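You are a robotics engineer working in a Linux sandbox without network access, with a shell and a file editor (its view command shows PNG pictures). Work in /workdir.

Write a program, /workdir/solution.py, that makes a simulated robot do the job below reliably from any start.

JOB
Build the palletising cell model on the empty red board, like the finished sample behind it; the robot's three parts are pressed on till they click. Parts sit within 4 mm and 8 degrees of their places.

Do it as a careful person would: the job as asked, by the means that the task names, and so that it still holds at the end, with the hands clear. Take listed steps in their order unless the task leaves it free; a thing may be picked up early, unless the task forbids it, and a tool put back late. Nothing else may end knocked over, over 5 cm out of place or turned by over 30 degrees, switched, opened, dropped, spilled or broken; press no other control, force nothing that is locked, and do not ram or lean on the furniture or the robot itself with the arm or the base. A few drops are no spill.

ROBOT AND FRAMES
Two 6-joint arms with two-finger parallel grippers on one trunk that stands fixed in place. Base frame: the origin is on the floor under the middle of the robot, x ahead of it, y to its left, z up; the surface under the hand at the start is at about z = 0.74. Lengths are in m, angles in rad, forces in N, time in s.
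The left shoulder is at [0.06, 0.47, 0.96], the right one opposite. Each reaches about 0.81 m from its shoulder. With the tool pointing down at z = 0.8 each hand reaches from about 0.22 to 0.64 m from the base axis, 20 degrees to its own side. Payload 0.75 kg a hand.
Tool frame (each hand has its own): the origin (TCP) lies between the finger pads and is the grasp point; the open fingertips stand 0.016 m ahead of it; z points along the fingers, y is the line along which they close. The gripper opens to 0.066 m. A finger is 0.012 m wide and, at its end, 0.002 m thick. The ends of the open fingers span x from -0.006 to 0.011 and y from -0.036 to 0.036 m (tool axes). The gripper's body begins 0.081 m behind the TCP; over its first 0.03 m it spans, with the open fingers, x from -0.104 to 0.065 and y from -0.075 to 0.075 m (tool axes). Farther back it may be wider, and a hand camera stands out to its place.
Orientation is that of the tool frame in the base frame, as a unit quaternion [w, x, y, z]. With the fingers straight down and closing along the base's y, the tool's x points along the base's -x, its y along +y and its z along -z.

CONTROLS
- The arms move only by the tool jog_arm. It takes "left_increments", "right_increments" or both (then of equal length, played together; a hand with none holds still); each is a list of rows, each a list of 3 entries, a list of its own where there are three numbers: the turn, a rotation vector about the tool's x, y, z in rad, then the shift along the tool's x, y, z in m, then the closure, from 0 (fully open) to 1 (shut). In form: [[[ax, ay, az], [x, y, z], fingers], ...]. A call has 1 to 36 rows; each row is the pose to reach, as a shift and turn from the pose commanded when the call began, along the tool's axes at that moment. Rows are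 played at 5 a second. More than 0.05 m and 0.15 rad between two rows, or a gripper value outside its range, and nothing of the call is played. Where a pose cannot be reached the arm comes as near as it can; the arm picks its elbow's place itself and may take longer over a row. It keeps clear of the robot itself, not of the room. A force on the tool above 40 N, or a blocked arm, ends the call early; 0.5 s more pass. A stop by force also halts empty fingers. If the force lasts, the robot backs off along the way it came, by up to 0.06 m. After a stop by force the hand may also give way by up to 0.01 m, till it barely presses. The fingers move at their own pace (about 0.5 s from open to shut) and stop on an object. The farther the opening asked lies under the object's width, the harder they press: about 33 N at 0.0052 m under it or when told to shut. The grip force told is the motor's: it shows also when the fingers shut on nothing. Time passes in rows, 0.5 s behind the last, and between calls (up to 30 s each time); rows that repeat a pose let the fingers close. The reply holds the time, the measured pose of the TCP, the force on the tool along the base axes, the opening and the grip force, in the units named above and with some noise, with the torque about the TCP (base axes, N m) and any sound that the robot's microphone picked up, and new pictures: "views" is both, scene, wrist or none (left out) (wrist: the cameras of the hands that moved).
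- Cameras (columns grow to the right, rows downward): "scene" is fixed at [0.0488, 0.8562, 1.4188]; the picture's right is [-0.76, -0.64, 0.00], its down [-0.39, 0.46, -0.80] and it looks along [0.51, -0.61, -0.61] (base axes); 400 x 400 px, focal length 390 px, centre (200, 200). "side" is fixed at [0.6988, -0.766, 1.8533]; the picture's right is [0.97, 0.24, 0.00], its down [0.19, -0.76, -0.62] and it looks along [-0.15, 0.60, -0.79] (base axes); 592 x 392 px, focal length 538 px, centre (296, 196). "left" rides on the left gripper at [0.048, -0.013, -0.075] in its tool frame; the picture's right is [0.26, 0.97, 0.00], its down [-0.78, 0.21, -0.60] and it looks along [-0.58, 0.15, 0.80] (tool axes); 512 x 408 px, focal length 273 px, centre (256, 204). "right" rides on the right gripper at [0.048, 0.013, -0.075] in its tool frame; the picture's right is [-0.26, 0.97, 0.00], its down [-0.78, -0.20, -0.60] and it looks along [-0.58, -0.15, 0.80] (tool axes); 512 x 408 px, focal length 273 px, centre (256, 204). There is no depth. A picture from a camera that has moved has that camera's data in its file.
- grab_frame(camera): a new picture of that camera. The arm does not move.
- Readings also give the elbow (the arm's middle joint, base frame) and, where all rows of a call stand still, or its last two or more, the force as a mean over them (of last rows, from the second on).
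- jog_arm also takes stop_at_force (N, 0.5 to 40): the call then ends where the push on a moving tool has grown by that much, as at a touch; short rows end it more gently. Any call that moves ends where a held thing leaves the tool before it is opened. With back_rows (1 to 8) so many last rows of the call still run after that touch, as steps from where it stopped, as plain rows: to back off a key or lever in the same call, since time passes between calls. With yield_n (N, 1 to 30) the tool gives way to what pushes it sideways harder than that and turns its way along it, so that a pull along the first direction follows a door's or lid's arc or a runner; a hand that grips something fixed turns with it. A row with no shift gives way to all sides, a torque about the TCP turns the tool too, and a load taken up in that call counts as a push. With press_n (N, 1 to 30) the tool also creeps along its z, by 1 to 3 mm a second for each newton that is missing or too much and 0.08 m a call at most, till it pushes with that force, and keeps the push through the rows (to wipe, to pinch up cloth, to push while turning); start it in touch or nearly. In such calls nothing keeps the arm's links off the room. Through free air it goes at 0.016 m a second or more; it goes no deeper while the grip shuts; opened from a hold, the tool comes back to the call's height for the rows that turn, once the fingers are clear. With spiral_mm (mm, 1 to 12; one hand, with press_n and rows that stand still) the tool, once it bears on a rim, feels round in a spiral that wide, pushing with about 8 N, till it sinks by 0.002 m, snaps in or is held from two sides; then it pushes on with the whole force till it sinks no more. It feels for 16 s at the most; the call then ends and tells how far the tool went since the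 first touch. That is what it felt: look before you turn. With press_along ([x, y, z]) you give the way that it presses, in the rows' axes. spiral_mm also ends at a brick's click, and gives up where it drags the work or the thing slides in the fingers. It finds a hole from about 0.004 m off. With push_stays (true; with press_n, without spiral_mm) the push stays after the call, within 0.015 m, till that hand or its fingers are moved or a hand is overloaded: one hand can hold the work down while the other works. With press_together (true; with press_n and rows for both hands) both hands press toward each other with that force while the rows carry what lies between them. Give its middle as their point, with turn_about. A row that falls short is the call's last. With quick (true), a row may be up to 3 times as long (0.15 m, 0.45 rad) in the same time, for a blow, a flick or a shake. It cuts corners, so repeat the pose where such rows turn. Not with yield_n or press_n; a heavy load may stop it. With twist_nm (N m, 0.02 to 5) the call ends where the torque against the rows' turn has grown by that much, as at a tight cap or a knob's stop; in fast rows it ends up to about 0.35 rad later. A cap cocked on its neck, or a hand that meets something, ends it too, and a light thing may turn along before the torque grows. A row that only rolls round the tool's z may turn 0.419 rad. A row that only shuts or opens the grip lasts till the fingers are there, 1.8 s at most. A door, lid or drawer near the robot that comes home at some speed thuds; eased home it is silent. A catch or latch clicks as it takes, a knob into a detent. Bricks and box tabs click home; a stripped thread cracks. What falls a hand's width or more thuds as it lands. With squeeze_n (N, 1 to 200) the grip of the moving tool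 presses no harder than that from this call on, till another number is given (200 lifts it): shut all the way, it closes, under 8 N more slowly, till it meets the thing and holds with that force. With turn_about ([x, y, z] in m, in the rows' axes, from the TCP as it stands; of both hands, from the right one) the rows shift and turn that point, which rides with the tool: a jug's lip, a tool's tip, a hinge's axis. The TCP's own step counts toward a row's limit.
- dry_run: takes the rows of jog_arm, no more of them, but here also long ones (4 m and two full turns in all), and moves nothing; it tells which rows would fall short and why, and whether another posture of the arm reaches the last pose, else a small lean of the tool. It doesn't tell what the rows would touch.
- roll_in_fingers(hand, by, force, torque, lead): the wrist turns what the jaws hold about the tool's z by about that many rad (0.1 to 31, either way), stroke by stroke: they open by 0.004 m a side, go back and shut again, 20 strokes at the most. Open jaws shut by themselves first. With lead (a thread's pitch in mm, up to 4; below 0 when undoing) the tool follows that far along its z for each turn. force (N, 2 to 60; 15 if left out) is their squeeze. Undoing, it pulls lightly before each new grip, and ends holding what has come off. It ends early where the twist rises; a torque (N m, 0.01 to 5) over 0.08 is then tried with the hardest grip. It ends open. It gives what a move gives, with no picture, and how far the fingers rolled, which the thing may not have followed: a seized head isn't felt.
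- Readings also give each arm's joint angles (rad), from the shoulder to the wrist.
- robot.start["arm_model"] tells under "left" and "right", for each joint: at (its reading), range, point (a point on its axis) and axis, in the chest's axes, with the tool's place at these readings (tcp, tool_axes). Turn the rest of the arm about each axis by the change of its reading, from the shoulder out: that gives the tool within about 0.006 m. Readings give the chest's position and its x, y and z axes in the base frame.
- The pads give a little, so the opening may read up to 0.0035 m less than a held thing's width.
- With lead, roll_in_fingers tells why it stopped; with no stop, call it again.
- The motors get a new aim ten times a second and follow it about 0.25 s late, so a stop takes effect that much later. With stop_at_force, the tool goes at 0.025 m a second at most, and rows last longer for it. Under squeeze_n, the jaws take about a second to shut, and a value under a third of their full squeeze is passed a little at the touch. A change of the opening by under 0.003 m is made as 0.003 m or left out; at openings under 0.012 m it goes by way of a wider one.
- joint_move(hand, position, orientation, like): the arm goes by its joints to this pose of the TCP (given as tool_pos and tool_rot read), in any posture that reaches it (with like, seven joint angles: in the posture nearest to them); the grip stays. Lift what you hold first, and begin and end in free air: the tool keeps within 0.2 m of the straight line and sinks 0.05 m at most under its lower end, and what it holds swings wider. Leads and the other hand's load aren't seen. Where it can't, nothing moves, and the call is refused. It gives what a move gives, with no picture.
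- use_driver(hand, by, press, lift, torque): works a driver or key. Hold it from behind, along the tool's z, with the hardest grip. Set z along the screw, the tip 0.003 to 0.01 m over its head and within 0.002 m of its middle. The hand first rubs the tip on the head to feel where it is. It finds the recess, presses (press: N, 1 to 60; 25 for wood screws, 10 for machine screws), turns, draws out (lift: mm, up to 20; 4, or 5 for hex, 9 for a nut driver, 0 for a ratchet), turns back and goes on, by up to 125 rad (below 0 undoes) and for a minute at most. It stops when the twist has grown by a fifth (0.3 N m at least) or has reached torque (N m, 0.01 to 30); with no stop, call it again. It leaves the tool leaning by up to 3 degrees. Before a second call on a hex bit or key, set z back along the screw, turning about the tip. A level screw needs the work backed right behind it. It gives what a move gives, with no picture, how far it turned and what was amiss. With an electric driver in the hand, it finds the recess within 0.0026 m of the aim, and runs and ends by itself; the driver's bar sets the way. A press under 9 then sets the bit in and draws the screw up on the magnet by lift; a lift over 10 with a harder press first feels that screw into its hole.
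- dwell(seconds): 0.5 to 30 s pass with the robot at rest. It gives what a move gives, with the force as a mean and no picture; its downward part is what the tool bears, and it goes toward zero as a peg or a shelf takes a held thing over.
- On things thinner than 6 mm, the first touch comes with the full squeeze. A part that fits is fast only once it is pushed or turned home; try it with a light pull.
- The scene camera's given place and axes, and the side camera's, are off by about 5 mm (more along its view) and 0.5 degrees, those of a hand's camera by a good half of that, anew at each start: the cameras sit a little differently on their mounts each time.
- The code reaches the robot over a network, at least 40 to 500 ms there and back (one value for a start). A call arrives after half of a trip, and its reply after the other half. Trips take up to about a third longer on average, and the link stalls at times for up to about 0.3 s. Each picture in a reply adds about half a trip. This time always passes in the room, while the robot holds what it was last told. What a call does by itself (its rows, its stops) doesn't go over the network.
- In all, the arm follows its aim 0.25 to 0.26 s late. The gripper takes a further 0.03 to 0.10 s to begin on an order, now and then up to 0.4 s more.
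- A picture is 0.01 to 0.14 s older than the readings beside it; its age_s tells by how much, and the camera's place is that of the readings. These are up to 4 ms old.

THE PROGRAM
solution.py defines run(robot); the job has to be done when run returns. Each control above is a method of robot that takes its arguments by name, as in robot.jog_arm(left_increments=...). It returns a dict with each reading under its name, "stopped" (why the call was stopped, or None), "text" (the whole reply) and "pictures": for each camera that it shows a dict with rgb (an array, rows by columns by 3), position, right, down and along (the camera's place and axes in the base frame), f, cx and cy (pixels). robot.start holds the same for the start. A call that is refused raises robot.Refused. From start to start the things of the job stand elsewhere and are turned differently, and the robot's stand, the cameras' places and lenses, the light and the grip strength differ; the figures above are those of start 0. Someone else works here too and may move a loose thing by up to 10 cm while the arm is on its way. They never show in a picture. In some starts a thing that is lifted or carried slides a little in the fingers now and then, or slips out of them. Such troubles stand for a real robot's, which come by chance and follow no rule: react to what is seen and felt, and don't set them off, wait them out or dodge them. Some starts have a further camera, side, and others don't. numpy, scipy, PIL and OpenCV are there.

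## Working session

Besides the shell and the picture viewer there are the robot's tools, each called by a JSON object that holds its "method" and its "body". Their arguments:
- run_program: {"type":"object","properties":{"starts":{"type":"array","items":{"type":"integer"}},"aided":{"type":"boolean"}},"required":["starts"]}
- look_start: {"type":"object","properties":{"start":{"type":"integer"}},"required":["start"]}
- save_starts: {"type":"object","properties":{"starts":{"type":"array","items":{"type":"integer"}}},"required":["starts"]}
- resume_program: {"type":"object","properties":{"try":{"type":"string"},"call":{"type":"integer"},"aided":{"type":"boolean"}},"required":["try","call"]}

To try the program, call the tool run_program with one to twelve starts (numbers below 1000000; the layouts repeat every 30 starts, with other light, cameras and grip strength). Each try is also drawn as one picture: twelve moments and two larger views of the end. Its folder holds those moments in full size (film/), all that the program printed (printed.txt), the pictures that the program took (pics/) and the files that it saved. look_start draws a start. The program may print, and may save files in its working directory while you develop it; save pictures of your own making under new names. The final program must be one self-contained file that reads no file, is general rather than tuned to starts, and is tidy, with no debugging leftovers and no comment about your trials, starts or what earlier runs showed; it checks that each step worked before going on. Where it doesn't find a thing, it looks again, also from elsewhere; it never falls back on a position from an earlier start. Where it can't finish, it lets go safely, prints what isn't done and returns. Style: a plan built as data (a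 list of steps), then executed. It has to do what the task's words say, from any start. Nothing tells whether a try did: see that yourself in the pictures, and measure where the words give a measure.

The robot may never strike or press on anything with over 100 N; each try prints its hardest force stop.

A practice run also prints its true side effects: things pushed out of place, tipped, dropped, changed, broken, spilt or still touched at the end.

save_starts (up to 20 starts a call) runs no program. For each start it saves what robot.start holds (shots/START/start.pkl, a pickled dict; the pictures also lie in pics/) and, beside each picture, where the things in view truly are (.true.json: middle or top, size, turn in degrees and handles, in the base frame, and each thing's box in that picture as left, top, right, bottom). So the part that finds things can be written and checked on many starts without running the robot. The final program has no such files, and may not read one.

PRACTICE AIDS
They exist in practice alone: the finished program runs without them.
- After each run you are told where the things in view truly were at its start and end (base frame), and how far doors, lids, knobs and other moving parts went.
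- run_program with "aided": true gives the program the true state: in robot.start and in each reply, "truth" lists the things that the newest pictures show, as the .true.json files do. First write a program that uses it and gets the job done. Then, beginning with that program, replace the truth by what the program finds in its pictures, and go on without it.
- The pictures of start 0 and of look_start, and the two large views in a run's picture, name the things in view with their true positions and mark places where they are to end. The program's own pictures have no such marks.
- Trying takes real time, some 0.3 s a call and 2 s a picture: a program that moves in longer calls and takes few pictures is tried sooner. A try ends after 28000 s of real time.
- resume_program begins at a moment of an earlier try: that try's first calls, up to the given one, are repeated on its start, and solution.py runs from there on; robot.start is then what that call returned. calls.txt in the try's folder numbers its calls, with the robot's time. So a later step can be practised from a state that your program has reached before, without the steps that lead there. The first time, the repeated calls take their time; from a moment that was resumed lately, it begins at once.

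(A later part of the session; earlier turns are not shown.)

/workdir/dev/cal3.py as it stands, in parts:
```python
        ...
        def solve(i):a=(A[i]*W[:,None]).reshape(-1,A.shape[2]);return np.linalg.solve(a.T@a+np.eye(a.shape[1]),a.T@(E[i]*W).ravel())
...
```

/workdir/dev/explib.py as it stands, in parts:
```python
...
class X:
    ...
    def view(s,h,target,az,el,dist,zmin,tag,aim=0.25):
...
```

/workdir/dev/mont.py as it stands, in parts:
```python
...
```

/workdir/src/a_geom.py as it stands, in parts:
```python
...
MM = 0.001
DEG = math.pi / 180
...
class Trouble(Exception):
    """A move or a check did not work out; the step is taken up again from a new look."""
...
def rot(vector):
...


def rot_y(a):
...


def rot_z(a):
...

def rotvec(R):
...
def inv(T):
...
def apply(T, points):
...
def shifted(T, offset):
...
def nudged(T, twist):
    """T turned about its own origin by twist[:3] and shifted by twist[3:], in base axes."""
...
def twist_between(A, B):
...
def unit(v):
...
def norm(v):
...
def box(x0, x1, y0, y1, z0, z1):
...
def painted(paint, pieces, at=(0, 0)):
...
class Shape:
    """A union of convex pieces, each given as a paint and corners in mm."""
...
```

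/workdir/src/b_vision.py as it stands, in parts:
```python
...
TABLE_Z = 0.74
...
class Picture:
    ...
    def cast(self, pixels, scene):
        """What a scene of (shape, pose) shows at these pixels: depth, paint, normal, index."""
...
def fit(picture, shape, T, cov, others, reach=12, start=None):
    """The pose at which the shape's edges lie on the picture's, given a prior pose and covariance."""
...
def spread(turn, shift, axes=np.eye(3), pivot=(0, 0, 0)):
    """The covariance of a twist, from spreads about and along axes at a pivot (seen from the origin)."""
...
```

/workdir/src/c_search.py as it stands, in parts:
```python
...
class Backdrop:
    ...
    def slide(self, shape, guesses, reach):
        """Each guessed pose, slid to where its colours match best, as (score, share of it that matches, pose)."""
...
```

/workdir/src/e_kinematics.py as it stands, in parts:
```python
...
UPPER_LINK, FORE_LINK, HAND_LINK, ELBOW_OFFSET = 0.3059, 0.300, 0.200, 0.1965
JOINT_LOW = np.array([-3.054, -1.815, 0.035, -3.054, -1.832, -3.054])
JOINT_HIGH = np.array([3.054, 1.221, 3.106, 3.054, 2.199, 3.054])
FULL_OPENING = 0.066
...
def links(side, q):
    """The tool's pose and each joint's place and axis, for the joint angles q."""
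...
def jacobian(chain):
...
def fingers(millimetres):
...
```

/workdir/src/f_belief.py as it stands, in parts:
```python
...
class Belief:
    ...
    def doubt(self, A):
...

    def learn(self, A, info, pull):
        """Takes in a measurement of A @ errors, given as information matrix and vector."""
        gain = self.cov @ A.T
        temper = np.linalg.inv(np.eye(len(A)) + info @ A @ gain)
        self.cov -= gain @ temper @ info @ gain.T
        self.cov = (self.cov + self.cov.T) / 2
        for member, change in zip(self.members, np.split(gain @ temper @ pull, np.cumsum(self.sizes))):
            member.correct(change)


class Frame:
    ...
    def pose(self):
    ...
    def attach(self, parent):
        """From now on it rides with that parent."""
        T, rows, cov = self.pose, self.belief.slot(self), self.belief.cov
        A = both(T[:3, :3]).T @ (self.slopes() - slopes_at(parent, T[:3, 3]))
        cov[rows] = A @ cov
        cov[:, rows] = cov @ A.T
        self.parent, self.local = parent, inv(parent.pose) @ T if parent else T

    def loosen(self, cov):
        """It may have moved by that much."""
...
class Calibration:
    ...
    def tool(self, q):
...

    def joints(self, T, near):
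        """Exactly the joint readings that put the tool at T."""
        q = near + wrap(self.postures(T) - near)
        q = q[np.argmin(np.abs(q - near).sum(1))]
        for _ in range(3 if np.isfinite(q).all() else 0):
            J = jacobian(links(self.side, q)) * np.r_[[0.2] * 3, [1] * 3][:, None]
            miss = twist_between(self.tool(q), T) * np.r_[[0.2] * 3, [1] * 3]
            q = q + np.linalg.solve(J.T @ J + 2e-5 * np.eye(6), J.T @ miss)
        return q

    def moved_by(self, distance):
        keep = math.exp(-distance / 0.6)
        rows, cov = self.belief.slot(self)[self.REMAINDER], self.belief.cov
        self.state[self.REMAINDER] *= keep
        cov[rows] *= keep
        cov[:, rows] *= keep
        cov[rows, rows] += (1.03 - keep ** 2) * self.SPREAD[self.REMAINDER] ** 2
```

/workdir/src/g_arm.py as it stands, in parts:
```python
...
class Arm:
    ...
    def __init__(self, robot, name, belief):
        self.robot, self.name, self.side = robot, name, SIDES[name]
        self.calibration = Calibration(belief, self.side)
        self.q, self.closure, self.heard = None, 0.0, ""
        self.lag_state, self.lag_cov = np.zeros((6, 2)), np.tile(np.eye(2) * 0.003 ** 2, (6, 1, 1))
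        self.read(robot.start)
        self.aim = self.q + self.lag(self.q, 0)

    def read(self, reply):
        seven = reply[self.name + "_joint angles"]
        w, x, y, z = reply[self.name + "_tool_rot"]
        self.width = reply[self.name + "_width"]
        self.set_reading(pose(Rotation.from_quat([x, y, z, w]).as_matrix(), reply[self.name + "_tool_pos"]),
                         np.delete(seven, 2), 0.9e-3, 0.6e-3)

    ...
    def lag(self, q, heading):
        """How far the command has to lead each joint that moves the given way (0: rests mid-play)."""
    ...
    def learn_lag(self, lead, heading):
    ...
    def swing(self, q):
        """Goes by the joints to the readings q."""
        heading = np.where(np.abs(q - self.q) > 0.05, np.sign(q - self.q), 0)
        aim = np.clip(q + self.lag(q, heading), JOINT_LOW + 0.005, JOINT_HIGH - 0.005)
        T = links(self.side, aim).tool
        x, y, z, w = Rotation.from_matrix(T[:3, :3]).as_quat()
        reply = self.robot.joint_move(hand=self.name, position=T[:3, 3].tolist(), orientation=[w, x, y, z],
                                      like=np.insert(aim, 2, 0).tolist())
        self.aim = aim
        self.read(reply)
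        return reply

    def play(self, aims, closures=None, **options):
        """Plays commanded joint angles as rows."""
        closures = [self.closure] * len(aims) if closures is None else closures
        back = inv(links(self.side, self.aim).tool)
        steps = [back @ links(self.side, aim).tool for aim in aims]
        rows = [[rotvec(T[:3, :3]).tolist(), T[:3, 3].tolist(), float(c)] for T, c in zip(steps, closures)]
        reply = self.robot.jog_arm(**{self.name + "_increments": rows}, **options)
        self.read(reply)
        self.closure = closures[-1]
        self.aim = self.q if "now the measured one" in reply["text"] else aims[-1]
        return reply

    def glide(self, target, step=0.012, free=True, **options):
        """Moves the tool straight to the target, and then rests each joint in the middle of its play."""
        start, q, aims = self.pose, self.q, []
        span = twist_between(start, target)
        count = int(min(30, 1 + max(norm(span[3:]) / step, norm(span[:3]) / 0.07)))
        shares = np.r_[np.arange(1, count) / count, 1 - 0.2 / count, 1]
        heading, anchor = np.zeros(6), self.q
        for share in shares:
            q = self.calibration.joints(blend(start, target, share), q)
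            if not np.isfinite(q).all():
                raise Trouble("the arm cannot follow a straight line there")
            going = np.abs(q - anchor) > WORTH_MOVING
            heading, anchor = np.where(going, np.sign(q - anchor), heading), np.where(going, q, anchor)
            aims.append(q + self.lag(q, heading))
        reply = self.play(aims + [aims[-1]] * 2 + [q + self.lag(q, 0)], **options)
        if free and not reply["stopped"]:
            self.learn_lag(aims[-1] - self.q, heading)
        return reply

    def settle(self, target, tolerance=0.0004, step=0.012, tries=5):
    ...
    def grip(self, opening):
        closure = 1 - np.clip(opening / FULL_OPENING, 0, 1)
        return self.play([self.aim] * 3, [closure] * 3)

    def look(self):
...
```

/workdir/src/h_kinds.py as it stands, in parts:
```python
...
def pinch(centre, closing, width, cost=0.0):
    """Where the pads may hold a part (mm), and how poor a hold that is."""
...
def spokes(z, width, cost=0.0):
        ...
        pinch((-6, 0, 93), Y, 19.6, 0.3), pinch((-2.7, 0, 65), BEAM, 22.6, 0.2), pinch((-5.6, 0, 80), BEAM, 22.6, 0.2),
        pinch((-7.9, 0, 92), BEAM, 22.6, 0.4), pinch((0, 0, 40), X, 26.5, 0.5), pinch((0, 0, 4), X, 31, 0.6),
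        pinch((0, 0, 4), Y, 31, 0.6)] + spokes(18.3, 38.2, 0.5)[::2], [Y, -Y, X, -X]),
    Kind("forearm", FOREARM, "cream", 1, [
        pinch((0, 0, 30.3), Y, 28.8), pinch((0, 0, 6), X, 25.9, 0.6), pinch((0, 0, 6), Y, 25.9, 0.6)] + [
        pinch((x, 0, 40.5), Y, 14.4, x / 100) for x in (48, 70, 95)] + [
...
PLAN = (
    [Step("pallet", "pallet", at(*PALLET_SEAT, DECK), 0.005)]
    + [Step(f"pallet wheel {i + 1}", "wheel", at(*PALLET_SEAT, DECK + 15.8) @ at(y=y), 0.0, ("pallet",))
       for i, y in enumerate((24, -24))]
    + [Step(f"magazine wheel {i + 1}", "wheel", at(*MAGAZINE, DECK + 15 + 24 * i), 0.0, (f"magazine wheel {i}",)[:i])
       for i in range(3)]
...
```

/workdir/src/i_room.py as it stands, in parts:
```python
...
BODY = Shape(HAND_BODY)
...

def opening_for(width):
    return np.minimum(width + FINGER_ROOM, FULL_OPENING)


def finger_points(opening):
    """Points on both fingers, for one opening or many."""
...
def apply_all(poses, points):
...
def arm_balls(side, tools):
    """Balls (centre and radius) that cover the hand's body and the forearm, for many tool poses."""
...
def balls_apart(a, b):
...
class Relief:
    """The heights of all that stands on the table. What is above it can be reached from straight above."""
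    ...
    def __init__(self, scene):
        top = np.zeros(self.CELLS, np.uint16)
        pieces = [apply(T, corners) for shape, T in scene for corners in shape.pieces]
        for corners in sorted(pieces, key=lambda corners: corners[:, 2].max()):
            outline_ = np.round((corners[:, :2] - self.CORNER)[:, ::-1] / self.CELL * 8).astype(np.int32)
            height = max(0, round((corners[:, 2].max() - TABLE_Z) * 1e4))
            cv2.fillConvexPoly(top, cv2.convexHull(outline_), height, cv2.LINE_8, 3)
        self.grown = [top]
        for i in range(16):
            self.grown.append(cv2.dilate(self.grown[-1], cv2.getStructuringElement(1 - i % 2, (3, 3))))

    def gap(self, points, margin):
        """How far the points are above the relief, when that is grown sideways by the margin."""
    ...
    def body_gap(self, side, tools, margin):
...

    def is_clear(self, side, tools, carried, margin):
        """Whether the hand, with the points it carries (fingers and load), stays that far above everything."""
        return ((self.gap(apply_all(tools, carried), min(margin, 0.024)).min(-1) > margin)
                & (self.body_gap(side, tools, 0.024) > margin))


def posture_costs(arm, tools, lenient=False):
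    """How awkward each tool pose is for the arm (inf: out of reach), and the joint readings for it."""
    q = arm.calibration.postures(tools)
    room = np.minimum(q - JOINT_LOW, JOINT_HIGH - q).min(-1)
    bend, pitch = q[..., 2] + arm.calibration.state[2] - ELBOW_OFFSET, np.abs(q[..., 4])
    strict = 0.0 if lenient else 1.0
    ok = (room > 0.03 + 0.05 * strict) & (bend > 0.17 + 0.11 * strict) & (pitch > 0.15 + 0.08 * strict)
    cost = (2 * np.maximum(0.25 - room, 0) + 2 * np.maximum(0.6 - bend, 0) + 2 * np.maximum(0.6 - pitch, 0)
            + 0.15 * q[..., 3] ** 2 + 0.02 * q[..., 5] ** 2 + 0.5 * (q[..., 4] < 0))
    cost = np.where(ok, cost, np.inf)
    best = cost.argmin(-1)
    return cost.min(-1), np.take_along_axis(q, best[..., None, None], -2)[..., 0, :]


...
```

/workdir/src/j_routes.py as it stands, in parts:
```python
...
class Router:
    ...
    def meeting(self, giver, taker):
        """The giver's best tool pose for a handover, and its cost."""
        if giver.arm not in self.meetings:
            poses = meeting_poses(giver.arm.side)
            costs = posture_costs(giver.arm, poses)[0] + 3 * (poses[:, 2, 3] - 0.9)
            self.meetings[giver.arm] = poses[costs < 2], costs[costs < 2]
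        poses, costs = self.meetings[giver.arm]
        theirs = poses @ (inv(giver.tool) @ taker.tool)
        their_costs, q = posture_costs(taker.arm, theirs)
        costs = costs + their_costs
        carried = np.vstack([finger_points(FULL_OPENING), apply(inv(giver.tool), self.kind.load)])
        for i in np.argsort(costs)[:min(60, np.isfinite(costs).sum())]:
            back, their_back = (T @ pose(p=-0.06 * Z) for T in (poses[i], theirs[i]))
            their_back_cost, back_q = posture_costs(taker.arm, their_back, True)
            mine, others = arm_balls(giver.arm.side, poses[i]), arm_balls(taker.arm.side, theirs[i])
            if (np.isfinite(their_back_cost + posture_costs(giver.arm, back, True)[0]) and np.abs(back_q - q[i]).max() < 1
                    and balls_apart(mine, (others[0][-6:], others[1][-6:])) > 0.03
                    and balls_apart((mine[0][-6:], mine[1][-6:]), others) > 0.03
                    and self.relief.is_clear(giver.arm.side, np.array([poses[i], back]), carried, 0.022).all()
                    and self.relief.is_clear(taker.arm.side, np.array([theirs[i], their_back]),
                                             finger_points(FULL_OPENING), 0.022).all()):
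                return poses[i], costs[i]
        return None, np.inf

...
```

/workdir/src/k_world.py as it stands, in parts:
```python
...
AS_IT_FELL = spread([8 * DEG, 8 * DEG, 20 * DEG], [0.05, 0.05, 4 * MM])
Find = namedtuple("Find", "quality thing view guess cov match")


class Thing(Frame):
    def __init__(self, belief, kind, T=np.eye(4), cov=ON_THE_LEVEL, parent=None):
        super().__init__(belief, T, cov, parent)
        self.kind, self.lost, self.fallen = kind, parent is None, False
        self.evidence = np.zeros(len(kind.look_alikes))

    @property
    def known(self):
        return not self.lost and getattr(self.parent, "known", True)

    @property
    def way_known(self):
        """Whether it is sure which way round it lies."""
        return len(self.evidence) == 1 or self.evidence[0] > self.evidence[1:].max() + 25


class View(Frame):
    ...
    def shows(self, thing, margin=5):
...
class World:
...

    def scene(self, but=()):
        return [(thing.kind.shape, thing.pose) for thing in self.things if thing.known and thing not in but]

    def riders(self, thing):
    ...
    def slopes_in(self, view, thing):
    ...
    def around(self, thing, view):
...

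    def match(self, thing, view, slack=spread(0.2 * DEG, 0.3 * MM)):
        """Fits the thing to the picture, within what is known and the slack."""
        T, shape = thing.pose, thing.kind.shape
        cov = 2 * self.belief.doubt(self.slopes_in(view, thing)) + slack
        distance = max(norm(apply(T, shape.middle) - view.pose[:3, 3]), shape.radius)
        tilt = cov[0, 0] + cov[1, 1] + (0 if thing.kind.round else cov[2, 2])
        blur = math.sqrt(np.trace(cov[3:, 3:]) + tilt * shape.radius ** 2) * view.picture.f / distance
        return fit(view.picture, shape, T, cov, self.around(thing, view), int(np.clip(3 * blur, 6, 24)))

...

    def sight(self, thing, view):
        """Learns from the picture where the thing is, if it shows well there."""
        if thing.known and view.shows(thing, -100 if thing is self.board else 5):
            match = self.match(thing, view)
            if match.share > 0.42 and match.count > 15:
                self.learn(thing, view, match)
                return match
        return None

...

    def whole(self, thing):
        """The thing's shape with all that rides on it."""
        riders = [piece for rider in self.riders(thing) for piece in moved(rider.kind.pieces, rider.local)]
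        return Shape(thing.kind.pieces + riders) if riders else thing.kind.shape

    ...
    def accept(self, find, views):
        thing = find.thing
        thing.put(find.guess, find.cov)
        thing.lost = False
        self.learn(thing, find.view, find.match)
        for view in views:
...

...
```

```bash
cd /workdir && python - <<'EOF'
import re
def sub(f,a,b,n=1):
    s=open(f).read();assert s.count(a)>=1,(f,a);open(f,'w').write(s.replace(a,b) if n==0 else s.replace(a,b,n))
# calibration: follow
s=open('src/f_belief.py').read()
i=s.index('    def joints(self, T, near):');j=s.index('    def moved_by')
s=s[:i]+'''    def joints(self, T, q):
        """From the readings q to those that put the tool at T close by; at a joint's limit the tool leans instead."""
        weight = np.r_[[0.1] * 3, [1] * 3]
        low, high = JOINT_LOW + 0.025, JOINT_HIGH - 0.025
        low[2] = ELBOW_OFFSET - self.state[2] + 0.1
        for _ in range(4):
            J, miss = jacobian(links(self.side, q)) * weight[:, None], twist_between(self.tool(q), T) * weight
            step, free = np.zeros(6), np.ones(6, bool)
            for _ in range(2):
                step[free] = np.linalg.solve(J.T[free] @ J[:, free] + 1e-5 * np.eye(free.sum()),
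                                             J.T[free] @ (miss - J[:, ~free] @ step[~free]))
                free &= (q + step > low) & (q + step < high)
                step = np.clip(q + step, low, high) - q
            q = q + step * min(1.0, 0.3 / (np.abs(step).max() + 1e-9))
        return q

'''+s[j:]
s=s.replace('''        self.parent, self.local = parent, inv(parent.pose) @ T if parent else T

    def loosen''','''        self.parent, self.local = parent, inv(parent.pose) @ T if parent else T

    def loosen''')
open('src/f_belief.py','w').write(s)

# arm
sub('src/g_arm.py','''            if not np.isfinite(q).all():
                raise Trouble("the arm cannot follow a straight line there")
''','')
sub('src/g_arm.py','''        self.aim = aim
        self.read(reply)
        return reply
''','''        self.finish_move(reply, aim, True)

    def finish_move(self, reply, aim, free):
        self.read(reply)
        self.aim = self.q if "now the measured one" in reply["text"] else aim
        if self.closure == 1 and self.width < 0.003:
            raise Trouble("there is nothing between the fingers")
        if free and reply["stopped"]:
            raise Trouble(reply["stopped"])
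''')
sub('src/g_arm.py','''    def play(self, aims, closures=None, **options):
        """Plays commanded joint angles as rows."""
        closures = [self.closure] * len(aims) if closures is None else closures
        back''','''    def play(self, aims, free=True):
        """Plays commanded joint angles as rows; in a free move, a stop means trouble."""
        back''')
sub('src/g_arm.py','''        rows = [[rotvec(T[:3, :3]).tolist(), T[:3, 3].tolist(), float(c)] for T, c in zip(steps, closures)]
        reply = self.robot.jog_arm(**{self.name + "_increments": rows}, **options)
        self.read(reply)
        self.closure = closures[-1]
        self.aim = self.q if "now the measured one" in reply["text"] else aims[-1]
        return reply
''','''        rows = [[rotvec(T[:3, :3]).tolist(), T[:3, 3].tolist(), self.closure] for T in steps]
        reply = self.robot.jog_arm(**{self.name + "_increments": rows})
        self.finish_move(reply, aims[-1], free)
        return reply
''')
sub('src/g_arm.py','def glide(self, target, step=0.012, free=True, **options):','def glide(self, target, step=0.012, free=True):')
sub('src/g_arm.py','''        reply = self.play(aims + [aims[-1]] * 2 + [q + self.lag(q, 0)], **options)
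        if free and not reply["stopped"]:
            self.learn_lag(aims[-1] - self.q, heading)
        return reply
''','''        self.play(aims + [aims[-1]] * 2 + [q + self.lag(q, 0)], free)
        if free:
            self.learn_lag(aims[-1] - self.q, heading)
''')
sub('src/g_arm.py','''        closure = 1 - np.clip(opening / FULL_OPENING, 0, 1)
        return self.play([self.aim] * 3, [closure] * 3)
''','''        closure = 1 - min(float(opening) / FULL_OPENING, 1.0)
        if closure != self.closure:
            self.closure = closure
            self.play([self.aim] * 3, False)
''')
sub('src/g_arm.py','''self.q, self.closure, self.heard = None, 0.0, ""''','''self.q, self.closure = None, None''')
sub('src/g_arm.py','''        self.width = reply[self.name + "_width"]
''','''        self.width, self.force = reply[self.name + "_width"], np.array(reply[self.name + "_contact_force"])
''')
sub('src/g_arm.py','''        self.read(robot.start)
''','''        self.read(robot.start)
        self.closure = 1 - min(self.width / FULL_OPENING, 1.0)
''')
sub('src/g_arm.py','''self.q, self.closure = None, None''','''self.q = None''')
# kinds
sub('src/h_kinds.py','''pinch((0, 0, 30.3), Y, 28.8), pinch((0, 0, 6), X, 25.9, 0.6), pinch((0, 0, 6), Y, 25.9, 0.6)]''','''pinch((0, 0, 30.3), Y, 28.8), pinch((0, 0, 7), Y, 25.9, 0.6)]''')
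sub('src/h_kinds.py',''' pinch((0, 0, 40), X, 26.5, 0.5), pinch((0, 0, 4), X, 31, 0.6),
        pinch((0, 0, 4), Y, 31, 0.6)] + spokes(18.3, 38.2, 0.5)[::2]''','''
        pinch((0, 0, 6), Y, 31, 0.6)] + spokes(18.3, 38.2, 0.5)[::2]''')
# relief
sub('src/i_room.py','''        pieces = [apply(T, corners) for shape, T in scene for corners in shape.pieces]''','''        pieces = [apply(T, corners) for shape, T in [SURROUNDINGS, *scene] for corners in shape.pieces]''')
sub('src/i_room.py','''

def opening_for''','''SURROUNDINGS = Shape(painted("unknown", [box(0, 200, -950, 950, 0, 100), box(950, 1150, -950, 950, 0, 500),
                                        box(0, 1150, 800, 950, 0, 500), box(0, 1150, -950, -800, 0, 500)])), pose(p=TABLE_Z * Z)
UNSEEN = Shape(painted("unknown", [box(0, 1150, -950, 950, 0, 115), box(660, 1150, -450, 450, 0, 270)])), pose(p=TABLE_Z * Z)
MARGINS = ((0.021, 1), (0.012, 10), (0.003, 100))


def opening_for''')
s=open('src/i_room.py').read()
i=s.index('    def is_clear');j=s.index('def posture_costs')
s=s[:i]+'''    def crowding(self, side, tools, carried):
        """0 where the hand and the points it carries (fingers and load) are well clear, over 100 where they touch."""
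        points = apply_all(tools, carried)
        return sum(weight * (np.minimum(self.gap(points, margin).min(-1), self.body_gap(side, tools, margin)) < margin)
                   for margin, weight in MARGINS)


'''+s[j:]
open('src/i_room.py','w').write(s)
sub('src/j_routes.py','''                    and self.relief.is_clear(giver.arm.side, np.array([poses[i], back]), carried, 0.022).all()
                    and self.relief.is_clear(taker.arm.side, np.array([theirs[i], their_back]),
                                             finger_points(FULL_OPENING), 0.022).all()):''','''                    and not self.relief.crowding(giver.arm.side, np.array([poses[i], back]), carried).any()
                    and not self.relief.crowding(taker.arm.side, np.array([theirs[i], their_back]),
                                                 finger_points(FULL_OPENING)).any()):''')
EOF
cat > src/l_mover.py <<'EOF'


# ---------------------------------------------------------------- getting about

PARK = np.array([0, -0.3, 1.7, 0, 1.6, 0])


@functools.lru_cache(maxsize=None)
def outlooks():
    """Camera poses round a point that show it in the part of the picture which the fingers leave free."""
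    sights = [rot_z(bearing * DEG) @ rot_y((90 + dip) * DEG) for bearing in range(0, 360, 20) for dip in range(20, 90, 15)]
    return np.array([[pose(R @ rot_z(roll * DEG) @ rot(-17 * DEG * X), -distance * R[:, 2]) for roll in range(0, 360, 30)]
                     for R in sights for distance in (0.15, 0.2, 0.26, 0.33, 0.42)])


def thinned(points, spacing):
    return points[np.unique(np.round(points / spacing), axis=0, return_index=True)[1]]


def joint_line(start, goal, step):
    return np.linspace(start, goal, math.ceil(np.abs(goal - start) @ [1, 1, 0.8, 0.4, 0.4, 0.3] / step) + 1)[1:]


class Mover:
    """Moves one arm about without touching anything, as things stand when it is made."""

    def __init__(self, world, arm, blind=False):
        self.world, self.arm, self.other = world, arm, world.other(arm)
        self.relief = world.relief(more=[UNSEEN] * blind)
        self.carried = world.carried(arm)
        self.few = thinned(self.carried, 0.02)
        self.other_balls = self.balls(self.other, self.other.pose, thinned(world.carried(self.other), 0.02))

    @staticmethod
    def balls(arm, tools, points):
        centres, radii = arm_balls(arm.side, tools)
        return np.concatenate([centres, apply_all(tools, points)], -2), np.r_[radii, [0.006] * len(points)]

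    def apart(self, tools):
        return balls_apart(self.balls(self.arm, tools, self.few), self.other_balls)

    def crowding(self, tools):
        apart = self.apart(tools)
        return self.relief.crowding(self.arm.side, tools, self.carried) + sum(w * (apart < m + 0.005) for m, w in MARGINS)

    def tools_along(self, stops):
        return np.array([self.arm.calibration.tool(q) for a, b in zip(stops, stops[1:]) for q in [a, *joint_line(a, b, 0.05)]])

    def above(self, q, least=0.0):
        """The joint readings at which the hand is clear, as little as may be above where it is at q."""
        calibration, options = self.arm.calibration, []
        T = calibration.tool(q)
        for height in np.arange(0, 0.2, 0.015):
            q = calibration.joints(shifted(T, height * Z), q)
            if height >= least:
                options.append((self.relief.crowding(self.arm.side, calibration.tool(q), self.carried), height, q))
                if options[-1][0] == 0:
                    break
        return min(options, key=lambda option: option[:2])[2]

    def rise(self):
        q = self.above(self.arm.q)
        if np.abs(q - self.arm.q).max() > 0.015:
            self.arm.glide(self.arm.calibration.tool(q), 0.02)

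    def way_to(self, goal):
        """Joint readings to pass on the way; they are bent away from the straight line till it is clear."""
        start, random = self.arm.q, np.random.default_rng(0)
        ends = self.crowding(self.tools_along([start, start]))[0] + self.crowding(self.tools_along([goal, goal]))[0]

        def rate(stops):
            crowding = self.crowding(self.tools_along([start, *stops, goal]))
            return crowding.sum() + 0.02 * len(crowding), crowding.sum() <= 2 * ends, crowding.max(), stops

        best = rate([])
        for attempt in range(200):
            if best[1]:
                break
            stops = best[3] if len(best[3]) and attempt % 3 else start + np.outer(np.sort(random.random(2)) ** [2, 0.5], goal - start)
            change = random.normal(size=(2, 6)) * [0.2, 0.2, 0.25, 0.2, 0.3, 0.4] - [0, 0.25, 0, 0, 0, 0]
            stops = np.clip(stops + change * random.random((2, 1)) * (0.5 + attempt / 100), JOINT_LOW + 0.3, JOINT_HIGH - 0.05)
            best = min(best, rate(stops), key=lambda option: option[0])
        if best[2] >= 100 > ends:
            raise Trouble("there is no free way for the arm")
        return [start, *best[3], goal]

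    def make_room(self, *stops):
        """Sends the other hand home if it is idle and near this one's way."""
        if (not self.world.riders(self.other) and np.abs(self.other.q - PARK).max() > 0.1
                and self.apart(self.tools_along([self.arm.q, *stops])).min() < 0.06):
            Mover(self.world, self.other).travel(PARK, False)
            self.__init__(self.world, self.arm)

    def travel(self, goal, first_right=True):
        self.rise()
        if first_right:
            self.make_room(goal)
        stops = self.way_to(goal)
        for a, b in zip(stops, stops[1:]):
            for q in joint_line(a, b, 1.0):
                self.arm.swing(q)

    def joints(self, tool):
        cost, q = posture_costs(self.arm, tool, True)
        if cost == np.inf:
            raise Trouble("that is out of the arm's reach")
        return self.arm.calibration.joints(tool, q)

    def approach(self, tool, least):
        """Goes to a clear place straight above that pose of the tool."""
        q = self.joints(tool)
        high = self.above(q, least)
        self.make_room(high, q)
        self.travel(high)

    def hidden(self, points, eyes, but):
        """The share of the points that something hides from each eye."""
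        scene = self.world.scene(but) + [(shape, self.other.pose) for shape in (BODY, fingers(round(self.other.width / MM)))]
        centres, radii = (values[-6:] for values in arm_balls(self.other.side, self.other.pose))
        shares = []
        for point in points:
            rays, to = eyes - point, centres - point
            along = np.clip(rays @ to.T / (rays ** 2).sum(1, keepdims=True), 0, 1)
            blocked = (np.linalg.norm(along[..., None] * rays[:, None] - to, axis=2) < radii).any(1)
            for shape, T in scene:
                blocked |= shape.cast(apply(inv(T), point), rays @ T[:3, :3])[0] < 1
            shares.append(blocked)
        return np.mean(shares, 0)

    def outlook(self, points, but=(), earlier=(), distance=0.15, dip=35 * DEG):
        """The cost and joint readings of the best view of the points, from another side than the earlier eyes."""
        centre, cameras = points.mean(0), outlooks().copy()
        offsets = cameras[:, 0, :3, 3].copy()
        cameras[..., :3, 3] += centre
        tools = cameras @ inv(self.world.cameras[self.arm].local)
        costs, q = posture_costs(self.arm, tools, True)
        view_costs = (8 * np.abs(np.linalg.norm(offsets, axis=1) - distance) + 4 * self.hidden(points, centre + offsets, but)
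                      + (np.arcsin(unit(offsets)[:, 2]) - dip) ** 2
                      + sum(2 * np.maximum(unit(offsets) @ unit(eye - centre), 0) ** 4 for eye in earlier))
        costs = (0.5 * costs + view_costs[:, None] + 0.08 * np.abs(q - self.arm.q).sum(-1)).ravel()
        order = np.argsort(costs)[:np.isfinite(costs).sum()]
        for batch in np.array_split(order, len(order) // 40 + 1):
            poses = tools.reshape(-1, 4, 4)[batch]
            clear = (self.crowding(poses) == 0) & (self.apart(poses) > 0.04)
            if clear.any():
                return costs[batch[clear][0]], q.reshape(-1, 6)[batch[clear][0]]
        return np.inf, None
EOF
python - <<'EOF'
def sub(f,a,b,n=1):
    s=open(f).read();assert s.count(a)>=1,(f,a);open(f,'w').write(s.replace(a,b) if n==0 else s.replace(a,b,n))
f='/workdir/src/k_world.py'
sub(f,'''    def scene(self, but=()):''','''    def other(self, arm):
        return self.arms[arm is self.arms[0]]

    def carried(self, arm):
        """Points on the fingers and on what they hold, in the tool's frame."""
        return np.vstack([finger_points(arm.width)] + [apply(thing.local, thing.kind.load) for thing in self.riders(arm)])

    def relief(self, but=(), more=()):
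        return Relief(self.scene([*but, *(thing for arm in self.arms for thing in self.riders(arm))]) + list(more))

    def scene(self, but=()):''')
s=open(f).read()
i=s.index('    def match(self');j=s.index('    def learn(self')
s=s[:i]+'''    def match(self, thing, view, slack=spread(0.2 * DEG, 0.3 * MM), start=None):
        """Fits the thing to the picture, within what is known and the slack."""
        T, shape = thing.pose, thing.kind.shape
        cov = 2 * self.belief.doubt(self.slopes_in(view, thing)) + slack
        distance = max(norm(apply(T, shape.middle) - view.pose[:3, 3]), shape.radius)
        tilt = cov[0, 0] + cov[1, 1] + (0 if thing.kind.round else cov[2, 2])
        blur = math.sqrt(np.trace(cov[3:, 3:]) + tilt * shape.radius ** 2) * view.picture.f / distance
        return fit(view.picture, shape, T, cov, self.around(thing, view), int(np.clip(3 * blur, 6, 24)), start)

'''+s[j:]
i=s.index('    def sight(self');j=s.index('    def whole(self')
s=s[:i]+'''    def sight(self, thing, view, slide=None):
        """Learns from the picture where the thing is. True: seen; False: not where it should be; None: hidden.

        slide holds twists, as rows, by about which the thing may have moved."""
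        if not (thing.known and view.shows(thing, -100 if thing is self.board else 5)):
            return None
        match = self.match(thing, view)
        if match.count < 15:
            return None
        if slide is not None and match.share < SURE_SHARE:
            slack = slide.T @ slide + spread(0.3 * DEG, 0.3 * MM)
            moved = max((self.match(thing, view, slack, nudged(thing.pose, twist)) for twist in (0 * slide[0], *slide, *-slide)),
                        key=lambda other: other.share * min(other.count / match.count + 0.2, 1))
            if moved.share > max(match.share + 0.06, LEAST_SHARE):
                thing.loosen(slack)
                match = moved
        if match.share > LEAST_SHARE:
            self.learn(thing, view, match)
        return match.share > LEAST_SHARE

    def lose(self, thing, fallen=False):
        thing.attach(None)
        thing.lost, thing.fallen = True, thing.fallen or fallen

'''+s[j:]
s=s.replace('''        thing.lost = False
        self.learn''','''        thing.lost, thing.evidence[:] = False, 0
        self.learn''')
s=s.replace('''Find = namedtuple''','''LEAST_SHARE, SURE_SHARE = 0.38, 0.75
Find = namedtuple''')
s=s.replace('''

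class Thing(Frame):''','''

def slides(axes, pivot, turn, shift):
    """Twists that turn about the last of the axes, at a pivot (seen from the origin), and shift along the others."""
    a, b, normal = axes
    return np.array([np.r_[normal, np.cross(pivot, normal)] * turn, np.r_[0, 0, 0, a] * shift, np.r_[0, 0, 0, b] * shift])


class Thing(Frame):''')
open(f,'w').write(s)
EOF
```

```text
(no output)
```

```bash
cd /workdir && ls -la src && cat src/g_arm.py | sed -n 10,125p && grep -n "def sight" -A24 src/k_world.py && python - <<'EOF'
exec(open('/workdir/dev/core.py').read())
print('loads ok', len(PLAN))
EOF
```

```text
total 124
drwxr-xr-x  2 agent agent  4096 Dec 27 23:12 .
drwxr-xr-x 10 agent agent  4096 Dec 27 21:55 ..
-rw-r--r--  1 agent agent  8310 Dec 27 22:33 a_geom.py
-rw-r--r--  1 agent agent  9044 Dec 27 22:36 b_vision.py
-rw-r--r--  1 agent agent  8179 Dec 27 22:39 c_search.py
-rw-r--r--  1 agent agent  5202 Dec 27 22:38 d_models.py
-rw-r--r--  1 agent agent  5729 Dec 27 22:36 e_kinematics.py
-rw-r--r--  1 agent agent  6541 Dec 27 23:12 f_belief.py
-rw-r--r--  1 agent agent  5971 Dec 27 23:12 g_arm.py
-rw-r--r--  1 agent agent  7162 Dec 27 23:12 h_kinds.py
-rw-r--r--  1 agent agent  7072 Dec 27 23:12 i_room.py
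-rw-r--r--  1 agent agent  9040 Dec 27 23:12 j_routes.py
-rw-r--r--  1 agent agent 12586 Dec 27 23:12 k_world.py
-rw-r--r--  1 agent agent  7249 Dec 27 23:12 l_mover.py


class Arm:
    """One arm. Poses are where the tool truly is; joint play and sag are allowed for."""

    def __init__(self, robot, name, belief):
        self.robot, self.name, self.side = robot, name, SIDES[name]
        self.calibration = Calibration(belief, self.side)
        self.q = None
        self.lag_state, self.lag_cov = np.zeros((6, 2)), np.tile(np.eye(2) * 0.003 ** 2, (6, 1, 1))
        self.read(robot.start)
        self.closure = 1 - min(self.width / FULL_OPENING, 1.0)
        self.aim = self.q + self.lag(self.q, 0)

    def read(self, reply):
        seven = reply[self.name + "_joint angles"]
        w, x, y, z = reply[self.name + "_tool_rot"]
        self.width, self.force = reply[self.name + "_width"], np.array(reply[self.name + "_contact_force"])
        self.set_reading(pose(Rotation.from_quat([x, y, z, w]).as_matrix(), reply[self.name + "_tool_pos"]),
                         np.delete(seven, 2), 0.9e-3, 0.6e-3)

    def set_reading(self, T, q, turn_noise, joint_noise):
        weight = np.r_[[1 / turn_noise] * 3, [1 / 0.12e-3] * 3]
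        chain = links(self.side, q)
        J = jacobian(chain) * weight[:, None]
        q = q + np.linalg.solve(J.T @ J + np.eye(6) / joint_noise ** 2, J.T @ (weight * twist_between(chain.tool, T)))
        travelled = 0.0 if self.q is None else np.abs(q - self.q) @ [1, 1, 1, 0.5, 0.5, 0.3]
        if travelled > 0.005:
            self.calibration.moved_by(travelled)
            self.lag_cov += np.eye(2) * 0.002 ** 2 * min(1, travelled / 0.3)
        self.q = q

    @property
    def pose(self):
        return self.calibration.tool(self.q)

    def slopes(self):
        return self.calibration.slopes(self.q)

    def lag(self, q, heading):
        """How far the command has to lead each joint that moves the given way (0: rests mid-play)."""
        torque = weight_torques(links(self.side, q))
        play = PLAY + PLAY_UNDER_LOAD * np.abs(torque) + self.lag_state[:, 1]
        return SAG * torque + self.lag_state[:, 0] + heading * np.maximum(play, 0.001)

    def learn_lag(self, lead, heading):
        surprise = lead - self.lag(self.q, heading)
        for j in np.flatnonzero(heading):
            h = np.array([1, heading[j]])
            gain = self.lag_cov[j] @ h / (h @ self.lag_cov[j] @ h + AIM_NOISE[j] ** 2)
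            self.lag_state[j] += gain * np.clip(surprise[j], -0.01, 0.01)
            self.lag_cov[j] += np.eye(2) * 0.0003 ** 2 - np.outer(gain, h @ self.lag_cov[j])

    def swing(self, q):
        """Goes by the joints to the readings q."""
        heading = np.where(np.abs(q - self.q) > 0.05, np.sign(q - self.q), 0)
        aim = np.clip(q + self.lag(q, heading), JOINT_LOW + 0.005, JOINT_HIGH - 0.005)
        T = links(self.side, aim).tool
        x, y, z, w = Rotation.from_matrix(T[:3, :3]).as_quat()
        reply = self.robot.joint_move(hand=self.name, position=T[:3, 3].tolist(), orientation=[w, x, y, z],
                                      like=np.insert(aim, 2, 0).tolist())
        self.finish_move(reply, aim, True)

    def finish_move(self, reply, aim, free):
        self.read(reply)
        self.aim = self.q if "now the measured one" in reply["text"] else aim
        if self.closure == 1 and self.width < 0.003:
            raise Trouble("there is nothing between the fingers")
        if free and reply["stopped"]:
            raise Trouble(reply["stopped"])

    def play(self, aims, free=True):
        """Plays commanded joint angles as rows; in a free move, a stop means trouble."""
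        back = inv(links(self.side, self.aim).tool)
        steps = [back @ links(self.side, aim).tool for aim in aims]
        rows = [[rotvec(T[:3, :3]).tolist(), T[:3, 3].tolist(), self.closure] for T in steps]
        reply = self.robot.jog_arm(**{self.name + "_increments": rows})
        self.finish_move(reply, aims[-1], free)
        return reply

    def glide(self, target, step=0.012, free=True):
        """Moves the tool straight to the target, and then rests each joint in the middle of its play."""
        start, q, aims = self.pose, self.q, []
        span = twist_between(start, target)
        count = int(min(30, 1 + max(norm(span[3:]) / step, norm(span[:3]) / 0.07)))
        shares = np.r_[np.arange(1, count) / count, 1 - 0.2 / count, 1]
        heading, anchor = np.zeros(6), self.q
        for share in shares:
            q = self.calibration.joints(blend(start, target, share), q)
            going = np.abs(q - anchor) > WORTH_MOVING
            heading, anchor = np.where(going, np.sign(q - anchor), heading), np.where(going, q, anchor)
            aims.append(q + self.lag(q, heading))
        self.play(aims + [aims[-1]] * 2 + [q + self.lag(q, 0)], free)
        if free:
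            self.learn_lag(aims[-1] - self.q, heading)

    def settle(self, target, tolerance=0.0004, step=0.012, tries=5):
        """Glides to the target and corrects till the readings agree."""
        for _ in range(tries):
            miss = twist_between(self.pose, target)
            if norm(miss[3:]) + 0.08 * norm(miss[:3]) < tolerance:
                return True
            self.glide(target, step)
        return False

    def grip(self, opening):
        closure = 1 - min(float(opening) / FULL_OPENING, 1.0)
        if closure != self.closure:
            self.closure = closure
            self.play([self.aim] * 3, False)

    def look(self):
        picture = Picture(self.robot.grab_frame(camera=self.name)["pictures"][self.name])
        self.set_reading(picture.camera @ inv(nominal_mount(self.side)), self.q, 0.3e-3, 0.01)
        return picture
131:    def sight(self, thing, view, slide=None):
132-        """Learns from the picture where the thing is. True: seen; False: not where it should be; None: hidden.
133-
134-        slide holds twists, as rows, by about which the thing may have moved."""
135-        if not (thing.known and view.shows(thing, -100 if thing is self.board else 5)):
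136-            return None
137-        match = self.match(thing, view)
138-        if match.count < 15:
139-            return None
140-        if slide is not None and match.share < SURE_SHARE:
141-            slack = slide.T @ slide + spread(0.3 * DEG, 0.3 * MM)
142-            moved = max((self.match(thing, view, slack, nudged(thing.pose, twist)) for twist in (0 * slide[0], *slide, *-slide)),
143-                        key=lambda other: other.share * min(other.count / match.count + 0.2, 1))
144-            if moved.share > max(match.share + 0.06, LEAST_SHARE):
145-                thing.loosen(slack)
146-                match = moved
147-        if match.share > LEAST_SHARE:
148-            self.learn(thing, view, match)
149-        return match.share > LEAST_SHARE
150-
151-    def lose(self, thing, fallen=False):
152-        thing.attach(None)
153-        thing.lost, thing.fallen = True, thing.fallen or fallen
154-
155-    def whole(self, thing):
loads ok 17
```

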